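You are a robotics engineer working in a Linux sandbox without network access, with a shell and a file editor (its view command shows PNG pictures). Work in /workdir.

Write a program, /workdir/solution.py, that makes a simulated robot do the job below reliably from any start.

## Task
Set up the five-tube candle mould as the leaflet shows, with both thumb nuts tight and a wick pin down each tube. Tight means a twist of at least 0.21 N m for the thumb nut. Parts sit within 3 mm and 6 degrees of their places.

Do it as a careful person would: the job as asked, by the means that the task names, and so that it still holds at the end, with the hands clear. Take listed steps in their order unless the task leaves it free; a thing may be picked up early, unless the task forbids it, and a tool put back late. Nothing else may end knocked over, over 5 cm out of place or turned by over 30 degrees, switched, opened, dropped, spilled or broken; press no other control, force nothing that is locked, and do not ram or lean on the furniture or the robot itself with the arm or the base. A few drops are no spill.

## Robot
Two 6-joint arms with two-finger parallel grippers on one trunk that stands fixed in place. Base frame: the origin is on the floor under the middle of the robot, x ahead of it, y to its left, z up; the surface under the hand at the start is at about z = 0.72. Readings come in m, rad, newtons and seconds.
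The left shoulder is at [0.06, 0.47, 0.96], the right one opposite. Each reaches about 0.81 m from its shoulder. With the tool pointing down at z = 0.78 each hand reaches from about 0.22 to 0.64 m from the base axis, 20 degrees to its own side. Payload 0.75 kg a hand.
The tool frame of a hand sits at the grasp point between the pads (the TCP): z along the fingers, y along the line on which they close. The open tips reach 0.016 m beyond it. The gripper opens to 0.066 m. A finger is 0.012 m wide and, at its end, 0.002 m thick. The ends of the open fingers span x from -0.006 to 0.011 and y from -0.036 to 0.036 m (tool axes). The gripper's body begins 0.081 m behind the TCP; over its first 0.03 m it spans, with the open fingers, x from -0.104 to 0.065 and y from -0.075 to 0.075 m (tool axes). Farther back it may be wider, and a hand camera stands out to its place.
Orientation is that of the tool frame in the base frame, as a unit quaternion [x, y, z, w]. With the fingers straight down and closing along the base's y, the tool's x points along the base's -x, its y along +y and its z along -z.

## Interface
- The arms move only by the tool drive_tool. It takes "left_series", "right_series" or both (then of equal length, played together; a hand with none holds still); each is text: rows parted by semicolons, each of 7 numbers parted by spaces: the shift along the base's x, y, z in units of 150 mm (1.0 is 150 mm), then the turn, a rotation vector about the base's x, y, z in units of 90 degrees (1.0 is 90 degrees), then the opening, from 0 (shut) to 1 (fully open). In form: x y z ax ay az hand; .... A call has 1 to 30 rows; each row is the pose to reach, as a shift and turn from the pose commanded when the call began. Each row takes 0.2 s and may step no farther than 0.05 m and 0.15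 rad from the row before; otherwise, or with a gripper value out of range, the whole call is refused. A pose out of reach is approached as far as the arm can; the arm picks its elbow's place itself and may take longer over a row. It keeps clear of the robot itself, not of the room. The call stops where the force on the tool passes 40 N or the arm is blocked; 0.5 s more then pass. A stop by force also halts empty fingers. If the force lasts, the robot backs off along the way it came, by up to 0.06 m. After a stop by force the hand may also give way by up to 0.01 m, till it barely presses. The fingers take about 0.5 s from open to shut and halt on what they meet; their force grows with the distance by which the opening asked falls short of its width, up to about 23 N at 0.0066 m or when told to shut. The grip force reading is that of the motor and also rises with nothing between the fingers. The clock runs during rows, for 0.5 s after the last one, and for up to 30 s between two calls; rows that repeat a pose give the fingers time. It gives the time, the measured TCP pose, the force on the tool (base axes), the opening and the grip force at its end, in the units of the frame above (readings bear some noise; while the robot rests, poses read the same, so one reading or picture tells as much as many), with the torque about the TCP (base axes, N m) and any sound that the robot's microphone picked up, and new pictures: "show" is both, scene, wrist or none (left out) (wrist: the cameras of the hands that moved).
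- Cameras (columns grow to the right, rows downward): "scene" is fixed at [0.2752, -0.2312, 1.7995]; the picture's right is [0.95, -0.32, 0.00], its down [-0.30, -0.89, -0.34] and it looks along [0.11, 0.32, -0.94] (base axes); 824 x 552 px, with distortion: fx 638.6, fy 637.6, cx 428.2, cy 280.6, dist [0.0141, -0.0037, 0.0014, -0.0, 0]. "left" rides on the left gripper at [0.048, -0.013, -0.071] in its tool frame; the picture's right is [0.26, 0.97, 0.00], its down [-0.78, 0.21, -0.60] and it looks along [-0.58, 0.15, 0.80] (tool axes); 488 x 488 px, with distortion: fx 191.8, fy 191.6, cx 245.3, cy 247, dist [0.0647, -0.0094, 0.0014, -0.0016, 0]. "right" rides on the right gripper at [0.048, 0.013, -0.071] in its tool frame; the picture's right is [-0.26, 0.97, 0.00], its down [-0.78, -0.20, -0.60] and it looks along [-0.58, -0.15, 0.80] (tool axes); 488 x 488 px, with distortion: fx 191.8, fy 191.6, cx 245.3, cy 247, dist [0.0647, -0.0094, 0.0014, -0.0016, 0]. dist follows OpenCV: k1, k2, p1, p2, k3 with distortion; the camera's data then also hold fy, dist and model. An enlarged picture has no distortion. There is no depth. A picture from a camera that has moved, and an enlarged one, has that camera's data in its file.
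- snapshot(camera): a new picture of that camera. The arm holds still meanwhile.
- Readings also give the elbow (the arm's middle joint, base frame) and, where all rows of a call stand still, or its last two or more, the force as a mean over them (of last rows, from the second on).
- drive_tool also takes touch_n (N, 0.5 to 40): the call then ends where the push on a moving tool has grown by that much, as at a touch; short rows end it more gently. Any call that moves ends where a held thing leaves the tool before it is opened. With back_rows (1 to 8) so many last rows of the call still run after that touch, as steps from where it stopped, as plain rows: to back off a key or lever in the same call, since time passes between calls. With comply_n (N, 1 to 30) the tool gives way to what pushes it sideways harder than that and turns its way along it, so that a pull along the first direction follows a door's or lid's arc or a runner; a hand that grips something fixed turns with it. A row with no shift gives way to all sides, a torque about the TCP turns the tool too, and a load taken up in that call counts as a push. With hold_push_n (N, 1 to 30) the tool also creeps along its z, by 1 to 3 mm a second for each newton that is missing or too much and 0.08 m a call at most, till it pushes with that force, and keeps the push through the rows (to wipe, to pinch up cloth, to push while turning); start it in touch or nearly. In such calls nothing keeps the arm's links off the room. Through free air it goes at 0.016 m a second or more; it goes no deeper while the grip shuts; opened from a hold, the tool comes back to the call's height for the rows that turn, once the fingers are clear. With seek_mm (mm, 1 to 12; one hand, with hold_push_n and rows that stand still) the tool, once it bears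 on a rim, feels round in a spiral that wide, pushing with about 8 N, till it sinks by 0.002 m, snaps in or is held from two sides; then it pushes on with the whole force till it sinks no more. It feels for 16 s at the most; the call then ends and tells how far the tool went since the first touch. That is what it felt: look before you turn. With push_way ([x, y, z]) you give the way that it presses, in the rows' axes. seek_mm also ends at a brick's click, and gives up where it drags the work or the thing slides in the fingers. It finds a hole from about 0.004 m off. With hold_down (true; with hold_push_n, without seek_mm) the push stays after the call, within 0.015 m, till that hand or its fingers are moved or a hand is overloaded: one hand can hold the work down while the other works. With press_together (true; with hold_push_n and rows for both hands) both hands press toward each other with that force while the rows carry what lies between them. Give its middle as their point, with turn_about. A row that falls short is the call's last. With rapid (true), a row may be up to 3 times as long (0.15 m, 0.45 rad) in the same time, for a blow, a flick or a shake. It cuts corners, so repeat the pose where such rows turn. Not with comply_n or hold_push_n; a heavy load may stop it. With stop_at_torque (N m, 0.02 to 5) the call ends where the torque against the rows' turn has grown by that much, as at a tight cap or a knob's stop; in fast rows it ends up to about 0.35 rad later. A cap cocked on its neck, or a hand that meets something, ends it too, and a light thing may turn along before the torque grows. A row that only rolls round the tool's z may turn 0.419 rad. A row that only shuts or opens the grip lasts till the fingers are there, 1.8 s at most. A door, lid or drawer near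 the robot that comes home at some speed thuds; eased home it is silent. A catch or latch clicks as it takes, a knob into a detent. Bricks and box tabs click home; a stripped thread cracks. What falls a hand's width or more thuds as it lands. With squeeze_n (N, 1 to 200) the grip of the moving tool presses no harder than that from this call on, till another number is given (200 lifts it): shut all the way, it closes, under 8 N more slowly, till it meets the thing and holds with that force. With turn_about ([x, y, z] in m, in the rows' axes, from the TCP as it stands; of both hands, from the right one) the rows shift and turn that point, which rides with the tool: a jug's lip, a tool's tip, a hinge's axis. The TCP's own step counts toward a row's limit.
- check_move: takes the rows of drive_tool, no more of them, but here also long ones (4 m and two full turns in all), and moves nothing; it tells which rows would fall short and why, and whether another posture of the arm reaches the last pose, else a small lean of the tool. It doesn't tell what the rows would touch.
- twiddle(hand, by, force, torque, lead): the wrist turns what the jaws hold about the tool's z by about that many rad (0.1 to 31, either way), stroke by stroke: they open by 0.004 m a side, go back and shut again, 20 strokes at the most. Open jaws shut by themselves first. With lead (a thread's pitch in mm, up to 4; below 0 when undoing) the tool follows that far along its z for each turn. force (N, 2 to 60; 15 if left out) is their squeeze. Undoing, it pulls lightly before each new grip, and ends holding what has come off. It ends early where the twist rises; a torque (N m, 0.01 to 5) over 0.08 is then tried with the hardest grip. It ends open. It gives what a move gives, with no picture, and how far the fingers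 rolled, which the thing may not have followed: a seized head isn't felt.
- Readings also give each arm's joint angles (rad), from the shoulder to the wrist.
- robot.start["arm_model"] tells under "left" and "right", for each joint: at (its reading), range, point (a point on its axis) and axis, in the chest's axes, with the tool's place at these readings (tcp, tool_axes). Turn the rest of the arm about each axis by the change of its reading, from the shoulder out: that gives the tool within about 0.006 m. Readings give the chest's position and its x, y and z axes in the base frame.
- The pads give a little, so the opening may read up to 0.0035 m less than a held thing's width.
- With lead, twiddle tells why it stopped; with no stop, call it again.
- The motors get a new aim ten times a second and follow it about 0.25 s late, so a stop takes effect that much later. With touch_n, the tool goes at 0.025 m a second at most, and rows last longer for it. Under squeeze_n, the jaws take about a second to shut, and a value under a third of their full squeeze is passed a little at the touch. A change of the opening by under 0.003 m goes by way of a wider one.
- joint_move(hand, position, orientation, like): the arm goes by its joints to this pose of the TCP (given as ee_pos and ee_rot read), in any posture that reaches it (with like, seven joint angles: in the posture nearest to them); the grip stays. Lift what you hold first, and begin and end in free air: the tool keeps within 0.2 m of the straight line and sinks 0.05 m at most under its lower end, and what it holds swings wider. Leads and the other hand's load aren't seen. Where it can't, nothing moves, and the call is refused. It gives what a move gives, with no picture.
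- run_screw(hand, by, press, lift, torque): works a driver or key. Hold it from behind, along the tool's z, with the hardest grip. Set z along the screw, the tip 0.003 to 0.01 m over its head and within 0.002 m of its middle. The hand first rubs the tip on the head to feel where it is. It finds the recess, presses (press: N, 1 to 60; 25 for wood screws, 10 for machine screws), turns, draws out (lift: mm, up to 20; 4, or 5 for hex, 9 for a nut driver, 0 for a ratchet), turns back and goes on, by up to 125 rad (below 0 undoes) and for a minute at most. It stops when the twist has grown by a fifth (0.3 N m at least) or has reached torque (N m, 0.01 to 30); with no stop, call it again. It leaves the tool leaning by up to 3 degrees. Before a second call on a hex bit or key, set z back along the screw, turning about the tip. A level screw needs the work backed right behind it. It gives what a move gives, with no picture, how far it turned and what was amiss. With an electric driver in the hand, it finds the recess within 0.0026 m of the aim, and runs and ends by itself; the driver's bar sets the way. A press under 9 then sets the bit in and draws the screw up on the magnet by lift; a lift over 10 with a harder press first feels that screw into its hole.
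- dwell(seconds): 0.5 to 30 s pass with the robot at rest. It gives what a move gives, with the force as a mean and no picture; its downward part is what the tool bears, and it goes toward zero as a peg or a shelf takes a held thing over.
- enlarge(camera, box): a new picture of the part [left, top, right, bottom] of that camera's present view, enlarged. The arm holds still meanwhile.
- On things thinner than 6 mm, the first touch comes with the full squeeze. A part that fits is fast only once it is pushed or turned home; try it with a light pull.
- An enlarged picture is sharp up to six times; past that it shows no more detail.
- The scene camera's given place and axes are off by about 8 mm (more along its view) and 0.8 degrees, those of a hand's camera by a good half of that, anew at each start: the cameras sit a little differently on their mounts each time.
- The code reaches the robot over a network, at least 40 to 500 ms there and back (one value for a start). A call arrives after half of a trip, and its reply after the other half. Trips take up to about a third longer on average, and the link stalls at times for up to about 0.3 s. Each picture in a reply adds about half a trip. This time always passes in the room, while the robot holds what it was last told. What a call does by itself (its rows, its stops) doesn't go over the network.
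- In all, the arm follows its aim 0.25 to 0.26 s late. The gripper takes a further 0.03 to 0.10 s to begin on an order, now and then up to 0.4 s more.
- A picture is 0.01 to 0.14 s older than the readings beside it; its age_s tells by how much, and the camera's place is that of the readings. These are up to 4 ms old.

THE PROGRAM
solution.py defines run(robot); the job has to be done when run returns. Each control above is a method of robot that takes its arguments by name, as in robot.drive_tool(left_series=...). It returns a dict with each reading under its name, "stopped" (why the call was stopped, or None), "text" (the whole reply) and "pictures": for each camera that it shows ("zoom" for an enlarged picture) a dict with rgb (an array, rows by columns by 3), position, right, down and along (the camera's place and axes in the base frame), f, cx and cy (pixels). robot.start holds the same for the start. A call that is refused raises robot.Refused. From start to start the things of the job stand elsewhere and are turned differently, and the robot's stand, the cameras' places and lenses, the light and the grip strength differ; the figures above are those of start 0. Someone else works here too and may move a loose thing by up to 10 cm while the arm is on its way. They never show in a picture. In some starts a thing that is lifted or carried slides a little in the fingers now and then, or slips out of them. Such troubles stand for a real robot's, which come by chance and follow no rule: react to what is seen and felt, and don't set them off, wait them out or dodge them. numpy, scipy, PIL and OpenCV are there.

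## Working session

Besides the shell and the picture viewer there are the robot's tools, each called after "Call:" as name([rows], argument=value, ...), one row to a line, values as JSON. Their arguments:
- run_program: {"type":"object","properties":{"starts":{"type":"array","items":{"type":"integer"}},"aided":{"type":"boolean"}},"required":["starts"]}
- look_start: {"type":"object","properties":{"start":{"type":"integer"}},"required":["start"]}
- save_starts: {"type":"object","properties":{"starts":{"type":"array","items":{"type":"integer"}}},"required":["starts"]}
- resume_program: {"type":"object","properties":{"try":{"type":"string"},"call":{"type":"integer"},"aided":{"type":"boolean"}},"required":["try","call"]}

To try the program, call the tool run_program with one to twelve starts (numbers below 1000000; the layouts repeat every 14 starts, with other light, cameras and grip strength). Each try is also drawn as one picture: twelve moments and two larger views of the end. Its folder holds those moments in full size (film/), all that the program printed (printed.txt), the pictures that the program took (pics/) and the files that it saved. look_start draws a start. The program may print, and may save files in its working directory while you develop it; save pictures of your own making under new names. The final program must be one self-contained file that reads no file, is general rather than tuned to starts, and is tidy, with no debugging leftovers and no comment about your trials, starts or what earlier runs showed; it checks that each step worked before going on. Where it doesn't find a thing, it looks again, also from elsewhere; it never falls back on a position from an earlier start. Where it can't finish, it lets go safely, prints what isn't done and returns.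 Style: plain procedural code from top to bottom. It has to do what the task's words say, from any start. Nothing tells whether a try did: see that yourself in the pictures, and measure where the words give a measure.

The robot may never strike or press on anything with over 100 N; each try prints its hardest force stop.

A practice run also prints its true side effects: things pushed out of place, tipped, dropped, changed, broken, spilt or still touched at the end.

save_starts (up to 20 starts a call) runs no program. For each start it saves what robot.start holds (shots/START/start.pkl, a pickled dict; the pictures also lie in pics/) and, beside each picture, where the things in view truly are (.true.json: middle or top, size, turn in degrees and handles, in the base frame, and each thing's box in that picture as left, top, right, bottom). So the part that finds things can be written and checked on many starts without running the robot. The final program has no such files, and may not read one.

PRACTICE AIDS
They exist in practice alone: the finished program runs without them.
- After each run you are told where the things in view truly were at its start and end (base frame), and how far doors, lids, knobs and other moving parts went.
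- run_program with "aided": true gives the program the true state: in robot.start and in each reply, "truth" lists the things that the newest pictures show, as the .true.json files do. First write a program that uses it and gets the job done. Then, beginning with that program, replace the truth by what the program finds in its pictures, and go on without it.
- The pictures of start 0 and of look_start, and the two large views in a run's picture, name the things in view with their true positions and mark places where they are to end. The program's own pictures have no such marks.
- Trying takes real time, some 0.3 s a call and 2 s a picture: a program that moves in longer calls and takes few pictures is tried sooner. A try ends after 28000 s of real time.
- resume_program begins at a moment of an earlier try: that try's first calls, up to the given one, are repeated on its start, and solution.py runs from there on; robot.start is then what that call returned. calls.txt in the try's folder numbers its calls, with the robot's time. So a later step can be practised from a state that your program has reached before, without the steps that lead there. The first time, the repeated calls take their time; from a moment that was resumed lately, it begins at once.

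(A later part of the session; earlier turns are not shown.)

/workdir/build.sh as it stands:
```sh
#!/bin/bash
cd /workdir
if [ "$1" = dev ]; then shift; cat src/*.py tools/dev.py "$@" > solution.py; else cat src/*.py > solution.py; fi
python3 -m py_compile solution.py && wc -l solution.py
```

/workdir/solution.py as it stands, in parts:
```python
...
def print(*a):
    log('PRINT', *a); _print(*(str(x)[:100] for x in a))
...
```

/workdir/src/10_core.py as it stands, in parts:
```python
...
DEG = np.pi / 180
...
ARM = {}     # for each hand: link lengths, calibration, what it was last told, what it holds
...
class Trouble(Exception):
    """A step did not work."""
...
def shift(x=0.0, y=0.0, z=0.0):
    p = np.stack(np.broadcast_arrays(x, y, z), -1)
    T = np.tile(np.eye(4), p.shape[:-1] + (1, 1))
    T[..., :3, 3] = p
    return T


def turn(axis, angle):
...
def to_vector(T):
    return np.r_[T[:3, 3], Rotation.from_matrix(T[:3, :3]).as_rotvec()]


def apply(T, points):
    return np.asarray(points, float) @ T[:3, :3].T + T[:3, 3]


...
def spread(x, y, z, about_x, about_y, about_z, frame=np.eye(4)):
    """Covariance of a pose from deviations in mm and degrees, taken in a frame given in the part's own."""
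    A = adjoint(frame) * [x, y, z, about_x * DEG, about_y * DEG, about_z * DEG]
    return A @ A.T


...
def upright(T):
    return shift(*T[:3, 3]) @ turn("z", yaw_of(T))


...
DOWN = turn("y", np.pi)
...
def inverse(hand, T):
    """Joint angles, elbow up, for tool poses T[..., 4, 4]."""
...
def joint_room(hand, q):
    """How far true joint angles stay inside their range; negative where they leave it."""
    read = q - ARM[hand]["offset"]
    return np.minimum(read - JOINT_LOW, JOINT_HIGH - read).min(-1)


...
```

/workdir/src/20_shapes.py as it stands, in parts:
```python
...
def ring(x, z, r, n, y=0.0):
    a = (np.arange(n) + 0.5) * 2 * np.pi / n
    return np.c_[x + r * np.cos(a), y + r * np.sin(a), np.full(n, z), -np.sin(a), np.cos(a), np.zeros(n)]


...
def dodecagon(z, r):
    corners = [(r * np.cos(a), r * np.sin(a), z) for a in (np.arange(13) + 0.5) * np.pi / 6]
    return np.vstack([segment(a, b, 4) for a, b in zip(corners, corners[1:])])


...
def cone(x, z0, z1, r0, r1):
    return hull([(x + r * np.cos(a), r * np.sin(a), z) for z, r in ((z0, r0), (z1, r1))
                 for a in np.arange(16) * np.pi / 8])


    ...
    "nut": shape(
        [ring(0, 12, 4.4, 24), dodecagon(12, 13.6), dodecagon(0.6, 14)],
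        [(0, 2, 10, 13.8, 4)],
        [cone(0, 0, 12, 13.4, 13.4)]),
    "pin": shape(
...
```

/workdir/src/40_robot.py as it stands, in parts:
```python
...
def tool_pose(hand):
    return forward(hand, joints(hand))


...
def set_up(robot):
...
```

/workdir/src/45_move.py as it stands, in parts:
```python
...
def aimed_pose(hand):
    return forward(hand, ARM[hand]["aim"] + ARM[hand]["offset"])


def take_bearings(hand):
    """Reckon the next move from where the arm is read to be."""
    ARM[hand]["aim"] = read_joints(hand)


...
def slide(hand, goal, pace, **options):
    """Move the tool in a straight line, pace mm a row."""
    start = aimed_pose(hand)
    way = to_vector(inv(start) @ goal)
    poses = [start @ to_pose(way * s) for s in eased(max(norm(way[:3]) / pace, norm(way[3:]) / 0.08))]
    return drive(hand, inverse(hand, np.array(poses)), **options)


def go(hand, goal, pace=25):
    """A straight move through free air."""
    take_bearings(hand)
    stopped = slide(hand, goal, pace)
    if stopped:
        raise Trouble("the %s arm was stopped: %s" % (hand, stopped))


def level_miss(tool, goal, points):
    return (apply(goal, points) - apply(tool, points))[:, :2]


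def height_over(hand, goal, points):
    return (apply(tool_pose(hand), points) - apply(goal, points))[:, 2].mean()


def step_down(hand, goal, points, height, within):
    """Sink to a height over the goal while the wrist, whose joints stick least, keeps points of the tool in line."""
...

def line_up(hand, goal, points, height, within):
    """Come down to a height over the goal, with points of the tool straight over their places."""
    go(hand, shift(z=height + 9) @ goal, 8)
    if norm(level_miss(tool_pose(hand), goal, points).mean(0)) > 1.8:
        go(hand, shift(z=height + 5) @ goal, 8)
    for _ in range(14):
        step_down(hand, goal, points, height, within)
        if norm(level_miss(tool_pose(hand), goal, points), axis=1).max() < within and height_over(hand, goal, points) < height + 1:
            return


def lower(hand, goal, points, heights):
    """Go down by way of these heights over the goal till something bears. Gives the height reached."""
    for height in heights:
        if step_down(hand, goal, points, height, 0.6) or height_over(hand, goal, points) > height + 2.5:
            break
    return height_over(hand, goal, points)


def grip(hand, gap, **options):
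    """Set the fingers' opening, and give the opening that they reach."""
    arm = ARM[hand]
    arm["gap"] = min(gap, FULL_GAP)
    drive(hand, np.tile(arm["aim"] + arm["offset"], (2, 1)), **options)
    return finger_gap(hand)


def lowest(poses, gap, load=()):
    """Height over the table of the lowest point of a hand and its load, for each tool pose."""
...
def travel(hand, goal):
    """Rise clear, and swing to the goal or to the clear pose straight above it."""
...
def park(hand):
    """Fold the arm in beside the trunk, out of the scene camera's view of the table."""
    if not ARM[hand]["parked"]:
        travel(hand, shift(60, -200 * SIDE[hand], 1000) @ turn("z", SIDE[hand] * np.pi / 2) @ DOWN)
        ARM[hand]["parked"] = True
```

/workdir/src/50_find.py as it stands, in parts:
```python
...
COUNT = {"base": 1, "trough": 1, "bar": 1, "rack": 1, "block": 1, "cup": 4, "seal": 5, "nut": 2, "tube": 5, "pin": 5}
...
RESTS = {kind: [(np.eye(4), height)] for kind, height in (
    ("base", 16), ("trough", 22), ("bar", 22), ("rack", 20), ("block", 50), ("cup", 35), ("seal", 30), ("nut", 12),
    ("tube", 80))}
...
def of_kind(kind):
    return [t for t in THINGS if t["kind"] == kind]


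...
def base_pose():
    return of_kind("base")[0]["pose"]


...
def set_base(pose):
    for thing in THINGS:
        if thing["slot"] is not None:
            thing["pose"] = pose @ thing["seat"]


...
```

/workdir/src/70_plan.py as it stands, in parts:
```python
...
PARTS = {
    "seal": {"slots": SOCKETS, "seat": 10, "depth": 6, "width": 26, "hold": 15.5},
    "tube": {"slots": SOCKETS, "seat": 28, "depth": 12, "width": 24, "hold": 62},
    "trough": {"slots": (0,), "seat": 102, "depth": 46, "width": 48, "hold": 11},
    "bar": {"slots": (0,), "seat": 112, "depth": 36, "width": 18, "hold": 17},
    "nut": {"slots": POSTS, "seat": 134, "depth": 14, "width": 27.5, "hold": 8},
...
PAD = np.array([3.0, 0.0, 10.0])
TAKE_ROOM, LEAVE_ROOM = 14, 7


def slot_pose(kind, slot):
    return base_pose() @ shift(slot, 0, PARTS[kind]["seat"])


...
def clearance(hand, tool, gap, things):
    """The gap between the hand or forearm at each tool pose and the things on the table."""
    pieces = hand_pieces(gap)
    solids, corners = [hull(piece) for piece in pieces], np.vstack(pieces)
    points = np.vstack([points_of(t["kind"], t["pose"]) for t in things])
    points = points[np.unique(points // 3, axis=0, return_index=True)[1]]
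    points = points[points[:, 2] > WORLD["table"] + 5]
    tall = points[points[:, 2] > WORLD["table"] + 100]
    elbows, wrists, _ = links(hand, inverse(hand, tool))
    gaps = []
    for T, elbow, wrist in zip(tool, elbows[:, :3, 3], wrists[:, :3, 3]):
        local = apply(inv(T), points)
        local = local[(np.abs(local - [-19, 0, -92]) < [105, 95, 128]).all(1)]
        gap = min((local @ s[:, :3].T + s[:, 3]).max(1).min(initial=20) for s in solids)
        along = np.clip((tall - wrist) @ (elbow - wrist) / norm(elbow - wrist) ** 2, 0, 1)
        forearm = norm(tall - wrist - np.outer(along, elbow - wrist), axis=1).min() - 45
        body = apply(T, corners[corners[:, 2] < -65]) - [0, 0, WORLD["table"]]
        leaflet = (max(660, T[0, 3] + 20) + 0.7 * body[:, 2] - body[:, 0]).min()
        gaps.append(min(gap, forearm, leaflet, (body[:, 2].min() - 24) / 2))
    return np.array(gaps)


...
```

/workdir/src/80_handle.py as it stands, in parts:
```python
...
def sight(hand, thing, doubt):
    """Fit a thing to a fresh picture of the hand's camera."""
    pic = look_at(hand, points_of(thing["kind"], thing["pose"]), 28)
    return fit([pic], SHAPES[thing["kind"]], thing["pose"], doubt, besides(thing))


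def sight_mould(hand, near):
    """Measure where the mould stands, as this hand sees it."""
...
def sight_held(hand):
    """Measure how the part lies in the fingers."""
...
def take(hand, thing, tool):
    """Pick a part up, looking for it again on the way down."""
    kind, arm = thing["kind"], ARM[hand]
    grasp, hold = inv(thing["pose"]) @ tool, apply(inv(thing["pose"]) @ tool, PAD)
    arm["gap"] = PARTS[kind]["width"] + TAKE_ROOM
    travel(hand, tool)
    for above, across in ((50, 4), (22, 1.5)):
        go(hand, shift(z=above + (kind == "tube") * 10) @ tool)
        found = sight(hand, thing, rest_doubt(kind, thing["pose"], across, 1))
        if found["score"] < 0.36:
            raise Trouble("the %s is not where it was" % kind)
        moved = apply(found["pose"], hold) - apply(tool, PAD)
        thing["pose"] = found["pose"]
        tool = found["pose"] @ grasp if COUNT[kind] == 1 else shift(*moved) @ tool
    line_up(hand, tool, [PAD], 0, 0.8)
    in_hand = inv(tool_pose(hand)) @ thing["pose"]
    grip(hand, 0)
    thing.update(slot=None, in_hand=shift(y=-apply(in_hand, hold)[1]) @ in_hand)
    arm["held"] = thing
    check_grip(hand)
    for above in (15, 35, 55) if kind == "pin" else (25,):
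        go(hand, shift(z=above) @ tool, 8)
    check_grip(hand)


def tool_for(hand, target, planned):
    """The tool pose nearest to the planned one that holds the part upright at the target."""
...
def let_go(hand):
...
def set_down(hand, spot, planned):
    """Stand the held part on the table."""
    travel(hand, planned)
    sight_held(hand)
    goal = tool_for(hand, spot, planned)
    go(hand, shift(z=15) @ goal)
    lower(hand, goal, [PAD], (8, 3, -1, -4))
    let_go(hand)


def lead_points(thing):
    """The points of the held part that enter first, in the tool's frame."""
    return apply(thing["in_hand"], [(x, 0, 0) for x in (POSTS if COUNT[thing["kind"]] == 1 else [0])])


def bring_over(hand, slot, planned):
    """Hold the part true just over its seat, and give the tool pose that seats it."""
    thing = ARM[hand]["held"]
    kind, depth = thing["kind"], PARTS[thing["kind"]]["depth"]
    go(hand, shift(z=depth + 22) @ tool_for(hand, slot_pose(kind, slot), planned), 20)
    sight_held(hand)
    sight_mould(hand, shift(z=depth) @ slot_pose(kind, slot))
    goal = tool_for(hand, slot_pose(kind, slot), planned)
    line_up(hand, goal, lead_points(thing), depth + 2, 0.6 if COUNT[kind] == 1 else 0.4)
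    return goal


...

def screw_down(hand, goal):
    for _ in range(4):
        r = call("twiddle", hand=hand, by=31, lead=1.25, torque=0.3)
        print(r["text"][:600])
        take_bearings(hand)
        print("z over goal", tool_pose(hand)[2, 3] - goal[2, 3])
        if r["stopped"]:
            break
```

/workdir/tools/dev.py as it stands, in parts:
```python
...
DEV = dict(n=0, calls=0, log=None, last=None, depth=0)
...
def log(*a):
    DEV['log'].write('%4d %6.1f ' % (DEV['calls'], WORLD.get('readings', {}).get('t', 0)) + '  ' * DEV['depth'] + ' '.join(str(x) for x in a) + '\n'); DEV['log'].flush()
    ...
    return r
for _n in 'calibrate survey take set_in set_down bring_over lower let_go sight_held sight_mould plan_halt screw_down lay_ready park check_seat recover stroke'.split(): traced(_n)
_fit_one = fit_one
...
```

View /workdir/start0/pics/000_scene.png

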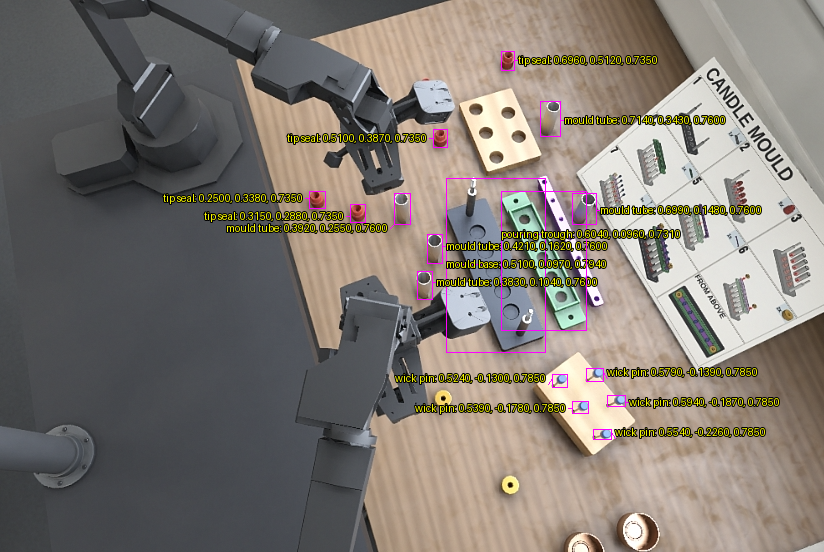

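```bash
cd /workdir && grep -n "STEP" runs/009_start13/log.txt; sed -n '/^  86 /,$p' runs/009_start13/log.txt | head -40; tail -5 runs/009_start13/calls.txt | cut -c1-400; python3 -c "
import pickle
s=pickle.load(open('shots/0/start.pkl','rb'))
print(s['arm_model']['left'])
print(s.keys())
"; sed -n '/def main/,$p' runs/009_start13/solution.py
```

```text
50:  61  107.8 STEP seal
87:  86  160.3 STEP seal
  86  160.3     fit f027 score 0.64 n 102 d [-0.5 -0.3 -1.1  0.   0.1  0. ]
  86  160.3 STEP seal
  86  160.3 >park right
  86  160.3 >take left seal@[236. 308. 720.] [234.9 305.5 745.4]/0
  87  164.0     . dr l [431.9  64.  910.5] e [ 1.2  1.5 -0.7] [-0.  -0.2  0.3] F [ 0.  1. -5.] Mz -0.03 g 40.1 
  88  167.7     . dr l [235.5 302.4 914.7] e [ 0.6 -3.1  3.7] [-0.  -0.   0.4] F [ 4. -5.  0.] Mz 0.13 g 40.1 
  89  169.8     . dr l [236.4 305.1 796.4] e [ 1.5 -0.4  1. ] [-0.5 -0.1 -0.7] F [ 0. -2.  4.] Mz 0.04 g 40.1 
  90  169.8     fit f028 score 0.55 n 134 d [ 0.7  1.2  0.4 -0.   0.  -0. ]
  91  171.8     . dr l [236.4 305.4 766.3] e [ 0.8 -1.3 -1.4] [-0.1 -0.1  0. ] F [2. 0. 2.] Mz -0.06 g 40.1 
  92  171.8     fit f029 score 0.49 n 131 d [ 0.2 -0.  -0.1 -0.   0.  -0. ]
  93  173.2     . dr l [236.  305.9 763.3] e [ 0.2 -0.8  8.6] [0. 0. 0.] F [ 2. -2.  3.] Mz 0.06 g 40.1 
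  94  174.2     . dr l [235.8 306.  763.2] e [-0.1  0.1 17.6] [-0. -0.  0.] F [ 1. -1.  3.] Mz 0.06 g 40.1 
  95  175.3     . dr l [235.7 306.2 763.1] e [-0.2  0.1 17.5] [ 0.  0. -0.] F [ 1. -1.  3.] Mz 0.07 g 40.1 
  96  176.4     . dr l [235.6 306.4 763. ] e [-0.1  0.2 17.4] [0. 0. 0.] F [ 1. -1.  2.] Mz 0.05 g 40.1 
  97  177.4     . dr l [235.5 306.4 763. ] e [-0.1  0.1 17.4] [0. 0. 0.] F [ 0. -0.  3.] Mz 0.04 g 40.1 
  98  178.5     . dr l [235.5 306.2 762.7] e [-0.  -0.2 17.1] [-0.  0. -0.] F [ 0. -1.  3.] Mz 0.04 g 40.1 
  99  179.6     . dr l [235.4 306.3 762.6] e [-0.1  0.1 17. ] [0. 0. 0.] F [ 0. -0.  3.] Mz 0.04 g 40.1 
 100  180.7     . dr l [235.2 306.4 762.6] e [-0.1  0.1 17. ] [ 0.  -0.  -0.1] F [ 1. -1.  3.] Mz 0.05 g 40.1 
 101  181.7     . dr l [235.1 306.4 762.5] e [-0.1 -0.  16.9] [-0. -0. -0.] F [ 0. -1.  3.] Mz 0.05 g 40.1 
 102  182.8     . dr l [235.  306.5 762.5] e [-0.1  0.1 16.8] [0. 0. 0.] F [-0.  0.  2.] Mz 0.03 g 40.1 
 103  183.9     . dr l [234.9 306.6 762.4] e [-0.1  0.1 16.8] [0. 0. 0.] F [-0.  0.  2.] Mz 0.05 g 40.1 
 104  185.0     . dr l [234.8 306.8 762.4] e [-0.8  0.2 16.7] [0.  0.2 0.3] F [ 1. -0.  2.] Mz 0.05 g 40.1 
 105  186.0     . dr l [234.8 306.9 762.3] e [-0.8  0.2 16.7] [0.1 0.2 0.3] F [-0. -1.  2.] Mz 0.07 g 40.1 
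 106  187.1     . dr l [234.7 307.  762.3] e [-0.9  0.3 16.6] [0.1 0.2 0.3] F [-2.  0.  2.] Mz 0.04 g 40.1 
 107  188.2     . dr l [234.6 307.  762.2] e [-1.   0.3 16.6] [0.1 0.3 0.3] F [0. 0. 2.] Mz 0.02 g 40.1 
 108  189.4     . dr l [235.1 307.3 762.4] e [-0.4  0.6 16.8] [0.3 0.  0.3] F [-1.  2.  6.] Mz -0.03 g 18.3 
 108  189.4 Traceback (most recent call last):
  File "solution.py", line 1387, in run
    try: globals().get('main', _run)(robot)
         ~~~~~~~~~~~~~~~~~~~~~~~~~~~^^^^^^^
  File "solution.py", line 1399, in main
    if len(open_slots(k))==n: fit_one(k)
                              ~~~~~~~^^^
  File "solution.py", line 1383, in fit_one
    return _fit_one(*a)
  File "solution.py", line 1289, in fit_one
    take(way["hand"], thing, way["take"])
    ~~~~^^^^^^^^^^^^^^^^^^^^^^^^^^^^^^^^^
  File "solution.py", line 1351, in g
    try: r = f(*a, **k)
104 185.0 s drive_tool
105 186.0 s drive_tool
106 187.1 s drive_tool
107 188.2 s drive_tool
108 189.4 s drive_tool
{'at': [0.699, 0.10507, 0.0, 1.63171, 0.00035, 1.42489, 0.69691], 'range': [[-3.05433, 3.05433], [-1.81514, 1.22173], [0.0, 0.0], [0.03491, 3.10669], [-3.05433, 3.05433], [-1.8326, 2.19911], [-3.05433, 3.05433]], 'point': [[0.06, 0.47, -0.048], [0.06, 0.47, 0.0], [0.06, 0.47, 0.0], [0.1294, 0.4116, 0.2921], [0.2804, 0.2847, 0.259], [0.3559, 0.2212, 0.2425], [0.3542, 0.2226, 0.1378]], 'axis': [[0.0, 0.0, -1.0], [0.6435, 0.7654, 0.0], [0.0, 0.0, 0.0], [0.6435, 0.7654, 0.0], [-0.7549, 0.6347, 0.1653], [0.6435, 0.7655, -0.0004], [0.0157, -0.0127, 0.9998]], 'slides': [False, False, False, False, False, False, False], 'tcp': [0.3528, 0.2238, 0.0428], 'tool_axes': [[-0.9999, 0.0013, 0.0149], [0.0015, 0.9999, 0.0127], [-0.0149, 0.0127, -0.9998]]}
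dict_keys(['stopped', 'text', 't', 'left_ee_pos', 'left_ee_rot', 'left_contact_force', 'left_moment', 'left_finger_gap', 'left_finger_force', 'left_joint angles', 'left_elbow', 'right_ee_pos', 'right_ee_rot', 'right_contact_force', 'right_moment', 'right_finger_gap', 'right_finger_force', 'right_joint angles', 'right_elbow', 'chest position', 'chest axes', 'pictures', 'arm_model'])
def main(robot):
    set_up(robot); calibrate(); survey()
    x=base_pose()[0,3]
    for k in (['seal','seal','seal','tube','tube'] if x>380 else ['trough','bar','pin','nut']):
        if k=='tube': PARTS['tube']['slots']=[t['slot'] for t in of_kind('seal') if t['slot'] is not None]
        n=len(open_slots(k))
        for i in range(2):
            if len(open_slots(k))==n: fit_one(k)
```

```bash
cd /workdir && for s in 1 9 24; do echo == $s; grep -n "STEP\|PRINT" runs/009_start$s/log.txt | tail -4; ls runs/009_start$s/state*; done; tail -90 runs/009_start24/log.txt | cut -c1-170 | head -70
```

```text
== 1
50:  57  114.7 STEP trough
runs/009_start1/state0057.pkl
== 9
52:  63  118.1 STEP trough
runs/009_start9/state0063.pkl
== 24
91:  84  173.2 STEP seal
132: 113  217.8 STEP seal
207: 164  287.6 STEP tube
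249: 194  333.3 STEP tube
runs/009_start24/state0054.pkl
runs/009_start24/state0084.pkl
runs/009_start24/state0113.pkl
runs/009_start24/state0164.pkl
runs/009_start24/state0194.pkl
 219  369.5       . dr l [411.5 130.9 833.1] e [ 0.2 -0.7  0.3] [-0.1 -0.1  0. ] F [ 0. -0.  3.] Mz -0.03 g 22.9 
 220  370.4       . dr l [411.4 131.3 832.6] e [ 0.1 -0.2 -0.5] [-0.1 -0.1  0. ] F [ 2. -0.  2.] Mz -0.03 g 22.9 
 221  371.4       . dr l [411.2 132.1 832.2] e [-0.1  0.5 -0.3] [0.1 0.  0. ] F [0. 0. 2.] Mz -0.02 g 22.9 
 222  372.4       . dr l [410.4 132.8 831.5] e [-0.8  1.  -0.8] [ 0.3  0.3 -0. ] F [-3.  5.  2.] Mz -0.1 g 22.9 
 223  373.3       . dr l [411.3 131.5 830.7] e [ 0.1 -0.3 -0.8] [-0.  -0.1 -0. ] F [2. 1. 2.] Mz -0.11 g 22.9 
 223  373.3   <bring_over [411.4 131.9 818.8]/0
 223  373.3   >lower left [411.4 131.9 818.8]/0 [[ 3.54  0.03 69.5 ]] [10.  6.  0. -4.]
 224  374.3       . dr l [411.9 130.9 830.5] e [ 0.6 -0.6  1.7] [-0.2 -0.2 -0.1] F [0. 1. 4.] Mz -0.13 g 22.9 
 225  375.9       . dr l [412.3 130.5 830. ] e [ 1.  -1.   5.2] [-0.3 -0.3 -0. ] F [-1.  2.  8.] Mz -0.01 g 22.9 
 225  375.9   <lower 11.16
 225  375.9   >bring_over left 80 [411.5 132.7 821.6]/0
 226  377.4       . dr l [409.5 133.8 846.1] e [-1.9  1.9 -6.7] [ 0.4  0.3 -0.2] F [-1.  0. -6.] Mz -0.04 g 22.9 
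 226  377.4     >sight_held left
 227  377.4         fit f055 score 0.55 n 126 d [-0.1 -0.1  0.  -0.1  0.1  0. ]
 227  377.4     >sight_mould left [410.9 135.3 761.3]/0
 228  377.4         fit f056 score 0.51 n 214 d [-0.2 -0.2 -0.3 -0.1 -0.1  0.1]
 229  379.3       . dr l [411.4 131.8 844.2] e [0.1 0.1 2.5] [-0.2  0.1  0.1] F [-2.  2.  2.] Mz -0.11 g 22.9 
 230  381.1       . dr l [412.7 130.8 832.8] e [ 1.3 -1.   0.2] [-0.  -0.1  0. ] F [ 1. -1.  3.] Mz -0.12 g 22.9 
 231  382.0       . dr l [411.7 131.3 831.9] e [-0.2 -0.2 -0.9] [-0.1 -0.1  0. ] F [ 2. -2.  1.] Mz -0.12 g 22.9 
 232  383.0       . dr l [411.3 132.7 831.1] e [-0.3  1.1 -0.8] [0.1 0.1 0.1] F [ 2. -2.  2.] Mz -0.01 g 22.9 
 233  383.9       . dr l [411.  132.9 830.9] e [-0.6  0.8 -0.2] [0.3 0.2 0. ] F [ 0. -0.  2.] Mz -0.08 g 22.9 
 234  384.9       . dr l [410.9 132.9 830.1] e [-0.7  0.8 -0.7] [0.2 0.2 0. ] F [-4.  3.  2.] Mz -0.07 g 22.9 
 235  385.9       . dr l [412.  131.9 830. ] e [ 0.5 -0.1 -0.1] [-0.  -0.1 -0. ] F [-4.  3.  2.] Mz 0.0 g 22.9 
 236  386.8       . dr l [412.  131.9 829.9] e [ 0.3  0.  -0.1] [ 0.  -0.1 -0. ] F [-0.  0.  1.] Mz 0.04 g 22.9 
 237  387.8       . dr l [412.  132.  829.9] e [ 0.3  0.1 -0. ] [ 0.  -0.1 -0. ] F [-1.  0.  1.] Mz 0.03 g 22.9 
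 238  388.7       . dr l [411.  131.5 829.6] e [-0.7 -0.4 -0.3] [-0.1  0.2  0.1] F [-3.  4.  2.] Mz -0.1 g 22.9 
 239  389.7       . dr l [410.6 131.9 829.5] e [-1.   0.1 -0.1] [-0.   0.3  0.1] F [-7.  6.  1.] Mz 0.03 g 22.9 
 240  390.6       . dr l [412.4 131.4 829.4] e [ 0.9 -0.5 -0.1] [-0.1 -0.2 -0.1] F [-2.  3.  2.] Mz -0.01 g 22.9 
 241  391.6       . dr l [412.4 131.5 829.3] e [ 0.6 -0.3 -0.1] [-0.1 -0.2 -0. ] F [ 2. -1.  2.] Mz 0.03 g 22.9 
 242  392.6       . dr l [412.4 131.5 829.2] e [ 0.6 -0.3 -0.1] [-0.1 -0.2 -0. ] F [ 2. -2.  1.] Mz 0.04 g 22.9 
 243  393.5       . dr l [410.6 132.8 829.3] e [-1.2  1.   0.1] [0.3 0.4 0.1] F [-2.  2.  1.] Mz 0.04 g 22.9 
 243  393.5   <bring_over [411.3 131.7 818.6]/0
 243  393.5   >lower left [411.3 131.7 818.6]/0 [[ 3.65 -0.09 69.46]] [10.  6.  0. -4.]
 244  394.5       . dr l [411.1 132.3 829.3] e [-0.5  0.3  0. ] [0.1 0.1 0. ] F [-5.  4.  1.] Mz 0.09 g 22.9 
 245  396.1       . dr l [412.6 131.1 827.4] e [ 0.9 -0.9  2.8] [-0.2 -0.2 -0.1] F [-0. -1.  5.] Mz -0.04 g 22.9 
 245  396.1   <lower 8.77
 245  396.1   >bring_over left 80 [411.5 132.7 821.6]/0
 246  397.6       . dr l [411.1 131.7 851.3] e [-0.2  0.  -1.4] [-0.1 -0.1  0.1] F [-0.  1. -5.] Mz -0.1 g 22.9 
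 246  397.6     >sight_held left
 247  397.6         fit f057 score 0.54 n 118 d [-0.9 -0.   0.  -0.   0.9 -0. ]
 247  397.6     >sight_mould left [410.8 135.1 761.2]/0
 248  397.6         fit f058 score 0.46 n 242 d [ 0.3  0.  -0.1 -0.1 -0.1 -0.1]
 249  400.1       . dr l [412.5 129.9 844. ] e [ 1.1 -2.1  2.3] [-0.1 -0.3 -0. ] F [ 0. -1.  3.] Mz 0.1 g 22.9 
 250  401.1       . dr l [411.4 131.9 837.9] e [ 0.  -0.1  0.2] [-0.1 -0.3  0.1] F [ 0. -1.  3.] Mz 0.12 g 22.9 
 251  402.6       . dr l [411.8 132.4 832.4] e [ 0.6  0.3 -0.3] [-0. -0.  0.] F [ 1. -1.  3.] Mz 0.08 g 22.9 
 252  403.6       . dr l [411.1 132.6 831.4] e [-0.2  0.3 -1. ] [ 0.1 -0.  -0.1] F [-1. -1.  2.] Mz 0.11 g 22.9 
 253  404.6       . dr l [410.8 132.8 830.8] e [-0.4  0.6 -0.6] [0.2 0.2 0. ] F [-2.  0.  2.] Mz 0.07 g 22.9 
 254  405.5       . dr l [410.5 133.2 830.3] e [-0.7  0.9 -0.5] [ 0.2  0.2 -0. ] F [-4.  5.  2.] Mz 0.08 g 22.9 
 255  406.5       . dr l [411.1 131.6 830. ] e [-0.  -0.7 -0.4] [-0.4  0.2 -0. ] F [-1. -0.  2.] Mz 0.1 g 22.9 
 256  407.4       . dr l [411.1 132.7 830.1] e [-0.3  0.4  0.1] [ 0.1  0.1 -0.4] F [-2. -0.  0.] Mz 0.17 g 22.9 
 257  408.4       . dr l [411.1 132.8 829.9] e [-0.2  0.3 -0.2] [ 0.1  0.1 -0. ] F [-1.  0.  1.] Mz 0.13 g 22.9 
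 258  409.4       . dr l [411.1 132.9 829.8] e [-0.3  0.4 -0.1] [ 0.1  0.1 -0. ] F [-1.  1.  2.] Mz 0.14 g 22.9 
 259  410.3       . dr l [411.2 132.9 829.8] e [-0.2  0.4 -0.1] [ 0.1  0.1 -0. ] F [-6.  2.  2.] Mz 0.11 g 22.9 
 260  411.3       . dr l [412.3 131.6 829.6] e [ 0.9 -0.9 -0.2] [-0.2 -0.3 -0. ] F [-0. -0.  2.] Mz 0.0 g 22.9 
 261  412.2       . dr l [412.  132.7 829.5] e [ 0.5  0.5 -0. ] [ 0.1 -0.1 -0.1] F [-1.  2.  1.] Mz 0.0 g 22.9 
 262  413.2       . dr l [411.4 132.1 829.3] e [-0.1 -0.4 -0.2] [-0.1  0.   0.1] F [ 0. -1.  1.] Mz -0.09 g 22.9 
 263  414.1       . dr l [411.3 132.1 829.2] e [-0.1 -0.2 -0.1] [-0.1  0.   0.1] F [ 1. -2.  3.] Mz -0.02 g 22.9 
 264  415.1       . dr l [410.6 133.8 829.1] e [-0.8  1.4 -0.1] [ 0.4  0.2 -0.1] F [-3.  3.  1.] Mz 0.0 g 22.9 
 264  415.1   <bring_over [411.3 132.  818.7]/1
 264  415.1   >lower left [411.3 132.  818.7]/1 [[ 4.49 -0.41 69.43]] [10.  6.  0. -4.]
 265  416.1       . dr l [411.5 132.9 829.2] e [0.2 0.3 0.1] [ 0.1 -0.  -0. ] F [-3.  3.  2.] Mz 0.01 g 22.9 
 266  417.6       . dr l [412.  132.1 827.7] e [ 0.6 -0.5  3. ] [-0.1 -0.2 -0. ] F [-5.  4.  4.] Mz 0.02 g 22.9 
 266  417.6   <lower 9.01
 266  417.6   >let_go left
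 267  418.8       . dr l [412.5 131.5 826.9] e [ 1.1 -1.1  2.2] [-0.2 -0.3 -0. ] F [-1.  1.  3.] Mz -0.04 g 30.7 
 268  421.0       . dr l [413.  131.  863.4] e [ 0.9 -1.   0.7] [-0.3 -0.3  0.1] F [ 1.  1. -6.] Mz -0.1 g 30.7 
 269  421.0     fit f059 score 0.66 n 128 d [-0.1  0.3 -0.6 -0.1  0.4  0. ]
 269  421.0 CAL left [-1.24 -0.19 -0.03  3.31 -0.53 -0.04] [ 2.   -2.91 12.13  0.02  0.2  -0.03]
 269  421.0 CAL right [ 0.04 -0.21  0.18 -0.22 -1.13  1.26] [-1.41  0.06  8.3   0.28  0.4  -0.4 ]
 269  421.0 THING base 0 [390.9  57.9 721.2   0.    0.   75.6] [0. 0. 0. 0. 0. 0.]
```

```bash
cd /workdir && cat > exp/e4.py <<'EOF'

def nudge(hand, goal, points):
    take_bearings(hand)
    tool = tool_pose(hand)
    return slide(hand, shift(*(apply(goal, points) - apply(tool, points)).mean(0)) @ tool, 10)

def main(robot):
    set_up(robot)
    hand='left'; park('right')
    # self-collision map
    now=tool_pose(hand)
    for x,y,z,yaw in [(236,306,745,0),(236,306,745,90),(236,306,745,180),(236,306,745,-90),(260,200,735,180),(280,200,735,180),(300,200,735,180),(200,100,735,0),(220,100,735,0),(240,100,735,0),(260,100,735,0)]:
        T=shift(x,y,z)@turn('z',yaw*DEG*0.999)@DOWN
        row = np.r_[(T - now)[:3, 3] / 150, to_vector(T @ inv(now))[3:] / (np.pi / 2), 0.6]
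        try: r=robot.check_move(left_series=' '.join('%.4f'%v for v in row)); DEV['calls']+=1; log('CHECK',x,y,z,yaw,r['text'][:400].replace('\n',' '), list(r.keys()) if yaw==90 else '')
        except Exception as e: log('CHECK',e)
    rnd=np.random.default_rng(1); pts=[[3,0,40]]
    for i in range(16):
        a,r=rnd.uniform(-1.2,-0.3),rnd.uniform(380,560)
        goal=shift(60+r*np.cos(a),470+r*np.sin(a),rnd.uniform(900,930))@turn('z',rnd.uniform(-1.5,1.5))@DOWN
        travel(hand,shift(z=25)@goal)
        out=np.array([np.cos(a),np.sin(a),0]); side=np.array([-out[1],out[0],0]); B=np.array([out,side,[0,0,1]])
        def err(g): return (B@(apply(tool_pose(hand),pts)-apply(g,pts))[0]).round(2).tolist()+[round(to_vector(tool_pose(hand)@inv(g))[5]*120,2)]
        back=-out-side+[0,0,1.5]; E=[]
        go(hand,shift(*back*10)@goal); go(hand,shift(*back*5)@goal,6); E.append(err(shift(*back*5)@goal))
        for left in (2.2,0.7,0):
            nudge(hand,shift(*back*left)@goal,pts); E.append(err(shift(*back*left)@goal))
        for dz in (4,10):
            take_bearings(hand); T=tool_pose(hand); slide(hand,shift(z=goal[2,3]-dz-T[2,3])@T,4); E.append(err(shift(z=-dz)@goal))
        log('RES',E)
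EOF
./build.sh dev exp/e4.py
```

```text
1421 solution.py
```

Call:
run_program(starts=[13,24], aided=true)

```text
start 13: the program ran to its end; ended at 202 s after 147 calls; force stops 0; side effects: none; picture: runs/010_start13/film.png
truly, at the start (base frame, m): mould base middle [0.44, 0.106, 0.794], turned -97.0 degrees; tip seal middle [0.661, 0.43, 0.735], turned -25.0 degrees; mould tube middle [0.268, 0.359, 0.76], turned -126.0 degrees; wick pin middle [0.531, -0.133, 0.785], turned -72.0 degrees; tip seal middle [0.352, 0.26, 0.735], turned 103.0 degrees; mould tube middle [0.297, 0.265, 0.76], turned 147.0 degrees; wick pin middle [0.547, -0.181, 0.785], turned -72.0 degrees; tip seal middle [0.291, 0.072, 0.735], turned 123.0 degrees; mould tube middle [0.482, 0.413, 0.76], turned 100.0 degrees; wick pin middle [0.562, -0.229, 0.785], turned -72.0 degrees; tip seal middle [0.239, 0.31, 0.735], turned 78.0 degrees; mould tube middle [0.434, 0.353, 0.76], turned 175.0 degrees; wick pin middle [0.587, -0.142, 0.785], turned -72.0 degrees; tip seal middle [0.455, 0.523, 0.735], turned 161.0 degrees; mould tube middle [0.74, 0.46, 0.76], turned -75.0 degrees; wick pin middle [0.602, -0.19, 0.785], turned -72.0 degrees
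truly, at the end (base frame, m): mould base middle [0.44, 0.106, 0.794], turned -97.0 degrees; tip seal middle [0.661, 0.43, 0.735], turned -25.0 degrees; mould tube middle [0.268, 0.359, 0.76], turned -126.0 degrees; wick pin middle [0.531, -0.133, 0.785], turned -72.0 degrees; tip seal middle [0.352, 0.26, 0.735], turned 103.0 degrees; mould tube middle [0.297, 0.265, 0.76], turned 147.0 degrees; wick pin middle [0.547, -0.181, 0.785], turned -72.0 degrees; tip seal middle [0.291, 0.072, 0.735], turned 123.0 degrees; mould tube middle [0.482, 0.413, 0.76], turned 100.0 degrees; wick pin middle [0.562, -0.229, 0.785], turned -72.0 degrees; tip seal middle [0.239, 0.31, 0.735], turned 78.0 degrees; mould tube middle [0.434, 0.353, 0.76], turned 175.0 degrees; wick pin middle [0.587, -0.142, 0.785], turned -72.0 degrees; tip seal middle [0.455, 0.523, 0.735], turned 161.0 degrees; mould tube middle [0.74, 0.46, 0.76], turned -75.0 degrees; wick pin middle [0.602, -0.19, 0.785], turned -72.0 degrees
real 146 cpu 1 sim 202

start 24: the program ran to its end; ended at 213 s after 146 calls; force stops 0; side effects: none; picture: runs/010_start24/film.png
truly, at the start (base frame, m): mould base middle [0.387, 0.06, 0.794], turned -104.0 degrees; tip seal middle [0.248, 0.239, 0.735], turned -176.0 degrees; mould tube middle [0.475, 0.472, 0.76], turned -102.0 degrees; wick pin middle [0.517, -0.122, 0.785], turned -96.0 degrees; tip seal middle [0.395, 0.283, 0.735], turned -102.0 degrees; mould tube middle [0.603, 0.484, 0.76], turned 137.0 degrees; wick pin middle [0.512, -0.172, 0.785], turned -96.0 degrees; tip seal middle [0.455, 0.247, 0.735], turned 67.0 degrees; mould tube middle [0.74, 0.332, 0.76], turned -45.0 degrees; wick pin middle [0.507, -0.222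, 0.785], turned -96.0 degrees; tip seal middle [0.401, 0.409, 0.735], turned -165.0 degrees; mould tube middle [0.542, 0.349, 0.764], turned 67.0 degrees; wick pin middle [0.564, -0.152, 0.785], turned -96.0 degrees; tip seal middle [0.739, 0.265, 0.735], turned -89.0 degrees; mould tube middle [0.331, 0.351, 0.76], turned 41.0 degrees; wick pin middle [0.559, -0.202, 0.785], turned -96.0 degrees
truly, at the end (base frame, m): mould base middle [0.387, 0.06, 0.794], turned -104.0 degrees; tip seal middle [0.248, 0.239, 0.735], turned -176.0 degrees; mould tube middle [0.475, 0.472, 0.76], turned -102.0 degrees; wick pin middle [0.517, -0.122, 0.785], turned -96.0 degrees; tip seal middle [0.395, 0.283, 0.735], turned -102.0 degrees; mould tube middle [0.603, 0.484, 0.76], turned 137.0 degrees; wick pin middle [0.512, -0.172, 0.785], turned -96.0 degrees; tip seal middle [0.455, 0.247, 0.735], turned 67.0 degrees; mould tube middle [0.74, 0.332, 0.76], turned -45.0 degrees; wick pin middle [0.507, -0.222, 0.785], turned -96.0 degrees; tip seal middle [0.401, 0.409, 0.735], turned -165.0 degrees; mould tube middle [0.542, 0.349, 0.764], turned 67.0 degrees; wick pin middle [0.564, -0.152, 0.785], turned -96.0 degrees; tip seal middle [0.739, 0.265, 0.735], turned -89.0 degrees; mould tube middle [0.331, 0.351, 0.76], turned 41.0 degrees; wick pin middle [0.559, -0.202, 0.785], turned -96.0 degrees
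real 150 cpu 1 sim 213
```

```bash
cd /workdir && grep CHECK runs/010_start13/log.txt | cut -c1-520; python3 - <<'EOF'
import numpy as np,re
np.set_printoptions(precision=2,suppress=True,linewidth=200)
for s in (13,24):
    E=np.array([eval(l.split('RES')[1].replace('np.float64','')) for l in open(f'runs/010_start{s}/log.txt') if 'RES' in l])
    print(s,'mean\n',E.mean(0),'\nsd\n',E.std(0),'\nmax\n',np.abs(E).max(0))
EOF
```

```text
   2    4.2 CHECK 236 306 745 0 left hand would fall short: row 1 (row 1: the arm would meet the robot's body; short by 0.009 m and 0.0 rad; no clear posture reaches the last pose from here; it does with the tool turned by [-0.192, 0.192, 0.0] rad about the base axes) 
   3    4.2 CHECK 236 306 745 90 left hand would fall short: row 1 (row 1: the arm would meet the robot's body; short by 0.015 m and 0.07 rad; no clear posture reaches the last pose from here; it does with the tool turned by [0.0, 0.262, 0.0] rad about the base axes) ['stopped', 'text', 'left hand would fall short', 'truth', 'pictures']
   4    4.2 CHECK 236 306 745 180 left hand would fall short: row 1 (row 1: joint 6 at its end (1 is at the shoulder); short by 0.083 m and 0.75 rad; another posture of the arm reaches the last pose) 
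   5    4.2 CHECK 236 306 745 -90 left hand would fall short: row 1 (row 1: the arm would meet the robot's body; short by 0.013 m and 0.052 rad; no clear posture reaches the last pose from here; it does with the tool turned by [0.0, 0.262, 0.0] rad about the base axes) 
   6    4.2 CHECK 260 200 735 180 left hand would fall short: row 1 (row 1: joint 6 at its end (1 is at the shoulder); short by 0.101 m and 0.908 rad; another posture of the arm reaches the last pose) 
   7    4.2 CHECK 280 200 735 180 left hand would fall short: row 1 (row 1: joint 6 at its end (1 is at the shoulder); short by 0.097 m and 0.873 rad; another posture of the arm reaches the last pose) 
   8    4.2 CHECK 300 200 735 180 left hand would fall short: row 1 (row 1: joint 6 at its end (1 is at the shoulder); short by 0.093 m and 0.855 rad; another posture of the arm reaches the last pose) 
   9    4.2 CHECK 200 100 735 0 left hand would fall short: row 1 (row 1: the arm would meet the robot's body; short by 0.032 m and 0.0 rad; no clear posture reaches the last pose from here; it does with the tool turned by [0.0, 0.524, 0.0] rad about the base axes) 
  10    4.2 CHECK 220 100 735 0 left hand would fall short: row 1 (row 1: the arm would meet the robot's body; short by 0.032 m and 0.0 rad; no clear posture reaches the last pose from here; it does with the tool turned by [0.0, 0.262, 0.0] rad about the base axes) 
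  11    4.2 CHECK 240 100 735 0 left hand would fall short: row 1 (row 1: the arm would meet the robot's body; short by 0.013 m and 0.0 rad; no clear posture reaches the last pose from here; it does with the tool turned by [-0.192, 0.192, 0.0] rad about the base axes) 
  12    4.2 CHECK 260 100 735 0 every row is in reach 
13 mean
 [[-1.82 -0.19 -0.87  0.14]
 [-0.88  0.05 -0.43  0.28]
 [ 0.4  -0.19  0.28  0.26]
 [ 0.9   0.15  0.51  0.26]
 [ 2.02  0.56  0.99  0.19]
 [ 1.91  0.73  0.16  0.22]] 
sd
 [[0.84 0.73 0.6  0.35]
 [0.84 0.68 0.8  0.34]
 [0.64 0.51 0.57 0.36]
 [0.61 0.52 0.72 0.36]
 [0.65 0.54 0.93 0.34]
 [0.68 0.6  1.07 0.33]] 
max
 [[3.17 1.68 1.89 0.72]
 [2.4  1.25 1.85 0.88]
 [1.83 0.91 1.29 0.82]
 [2.05 1.23 1.43 0.83]
 [3.15 2.16 2.45 0.77]
 [3.33 2.35 2.62 0.8 ]]
24 mean
 [[-1.41  0.38 -0.66  0.47]
 [-0.44  0.03 -0.39  0.65]
 [ 0.09 -0.15  0.08  0.69]
 [ 0.6  -0.03  0.3   0.71]
 [ 1.72  0.29  0.84  0.72]
 [ 1.86  0.61  0.37  0.75]] 
sd
 [[0.88 0.98 0.97 0.27]
 [0.66 0.64 0.69 0.34]
 [0.73 0.57 0.74 0.35]
 [0.64 0.44 0.74 0.4 ]
 [0.91 0.5  0.99 0.39]
 [0.78 0.44 0.6  0.39]] 
max
 [[3.1  2.11 2.02 0.93]
 [1.62 1.09 1.91 1.35]
 [1.67 1.14 1.79 1.31]
 [2.16 0.88 1.85 1.42]
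 [2.92 1.44 2.19 1.44]
 [3.5  1.53 1.35 1.45]]
```

```bash
cd /workdir
python3 - <<'EOF'
import re
def sub(f,a,b,n=1):
    s=open(f).read(); assert a in s,(f,a); open(f,'w').write(s.replace(a,b)) 
sub('src/20_shapes.py','''[ring(0, 12, 4.4, 24), dodecagon(12, 13.6), dodecagon(0.6, 14)],
        [(0, 2, 10, 13.8, 4)],
        [cone(0, 0, 12, 13.4, 13.4)]''','''[ring(0, 14, 4.4, 24), dodecagon(14, 13.6), dodecagon(0.6, 14)],
        [(0, 2, 12, 13.8, 4)],
        [cone(0, 0, 14, 13.4, 13.4)]''')
sub('src/50_find.py','("nut", 12)','("nut", 14)')
sub('src/70_plan.py','''        gaps.append(min(gap, forearm, leaflet, (body[:, 2].min() - 24) / 2))''','''        stand = (apply(T, corners)[:, ::2] - STAND_EDGE).max(1).min()
        gaps.append(min(gap, forearm, leaflet, stand, (body[:, 2].min() - 24) / 2))''')
sub('src/70_plan.py','TAKE_ROOM, LEAVE_ROOM = 14, 7\n','TAKE_ROOM, LEAVE_ROOM = 14, 7\nSTAND_EDGE = (192, 846)  # x and z of the front edge of the robot\'s own stand, with a margin\n')
s=open('src/45_move.py').read()
a=s.index('def line_up'); b=s.index('def grip(')
s=s[:a]+'''def line_up(hand, goal, points, height, within):
    """Come down to a height over the goal, with points of the tool straight over their places."""
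    go(hand, shift(z=height + 10) @ goal, 8)
    if norm(level_miss(tool_pose(hand), goal, points).mean(0)) > 1.8:
        go(hand, shift(z=height + 6) @ goal, 8)
    for i in range(12):
        miss = norm(level_miss(tool_pose(hand), goal, points), axis=1).max()
        if miss < within * (1 + i / 10) and height_over(hand, goal, points) < height + 1.2:
            return
        step_down(hand, goal, points, height + min(miss, 2) * (i < 4), 0.8 * within)
    if miss > 3 or height_over(hand, goal, points) > height + 3:
        raise Trouble("the %s hand does not get to its place" % hand)


def lower(hand, goal, points, heights, give=7.0):
    """Go down by way of these heights till something bears and the arm has given so far. Gives the height reached."""
    bent = 0.0
    for height in heights:
        stopped = step_down(hand, goal, points, max(height, height_over(hand, goal, points) + bent - give - 4), 0.8)
        bent = max(bent + (tool_pose(hand) - aimed_pose(hand))[2, 3], 0)
        if stopped or bent > give:
            break
    reached = height_over(hand, goal, points)
    go(hand, shift(z=max(0.8 * bent - 4, 0)) @ tool_pose(hand), 8)
    return reached


'''+s[b:]
open('src/45_move.py','w').write(s)
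s=open('src/80_handle.py').read()
a=s.index('def bring_over'); b=s.index('def screw_down')
s=s[:a]+'''def sight_seat(hand, slot, planned):
    """Measure the mould from just over the seat; a long part hides it, so then look past it from both sides."""
    kind = ARM[hand]["held"]["kind"]
    entry = shift(z=PARTS[kind]["depth"])
    poses = []
    for aside in (-70, 70) if COUNT[kind] == 1 else (0,):
        view = shift(*aside * base_pose()[:2, 1], 24) @ entry @ tool_for(hand, slot_pose(kind, slot), planned)
        if not aside or joint_room(hand, inverse(hand, view)) > -0.1:
            go(hand, view, 20)
            sight_mould(hand, entry @ slot_pose(kind, slot))
            poses.append(base_pose())
    set_base(upright(np.mean(poses or [base_pose()], 0)))
    if COUNT[kind] == 1:
        go(hand, shift(z=22) @ entry @ tool_for(hand, slot_pose(kind, slot), planned), 20)


def aim_for(kind, slot):
    """Where a part has to go, given how those sit that guide it."""
    target = slot_pose(kind, slot)
    for guide in of_kind({"tube": "seal", "pin": "bar"}.get(kind)):
        if guide["slot"] == (slot if kind == "tube" else 0):
            target[:2, 3] += (guide["pose"] - slot_pose(guide["kind"], guide["slot"]))[:2, 3]
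    return target


def set_in(hand, slot, planned):
    """Put the held part into its seat in the mould, and see that it sits there."""
    thing = ARM[hand]["held"]
    kind, depth = thing["kind"], PARTS[thing["kind"]]["depth"]
    travel(hand, planned)
    sight_held(hand)
    for attempt in range(6):
        sight_seat(hand, slot, planned)
        sight_held(hand)
        aside = turn("z", 2.4 * attempt)[:3, 0] * 1.2 * (attempt > 1)
        goal = shift(*aside) @ tool_for(hand, aim_for(kind, slot), planned)
        line_up(hand, goal, lead_points(thing), depth + 2.5, 0.7 if COUNT[kind] == 1 else 0.5)
        heights = np.r_[depth - 2, np.linspace(depth - 6, 0, 1 + depth // 8), -4, -4, -4]
        if lower(hand, goal, lead_points(thing), heights) < 2.5 or kind == "nut":
            break
        go(hand, shift(z=depth + 14) @ goal, 8)
    if kind == "nut":
        screw_down(hand, goal)
    let_go(hand)
    thing["pose"] = goal @ thing["in_hand"]
    found = sight(hand, thing, spread(1, 1, 2, 1, 1, 1))
    thing.update(slot=slot, pose=found["pose"], seat=inv(base_pose()) @ found["pose"])


'''+s[b:]
s=s.replace("line_up(hand, tool, [PAD], 0, 0.8)","line_up(hand, tool, [PAD], 0, 1.0)").replace("lower(hand, goal, [PAD], (8, 3, -1, -4))","lower(hand, goal, [PAD], (8, 3, -1, -4, -4), 4)")
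open('src/80_handle.py','w').write(s)
EOF
sed -i 's/set_down bring_over lower/set_down sight_seat line_up lower/' tools/dev.py; ./build.sh dev
```

```text
1419 solution.py
```

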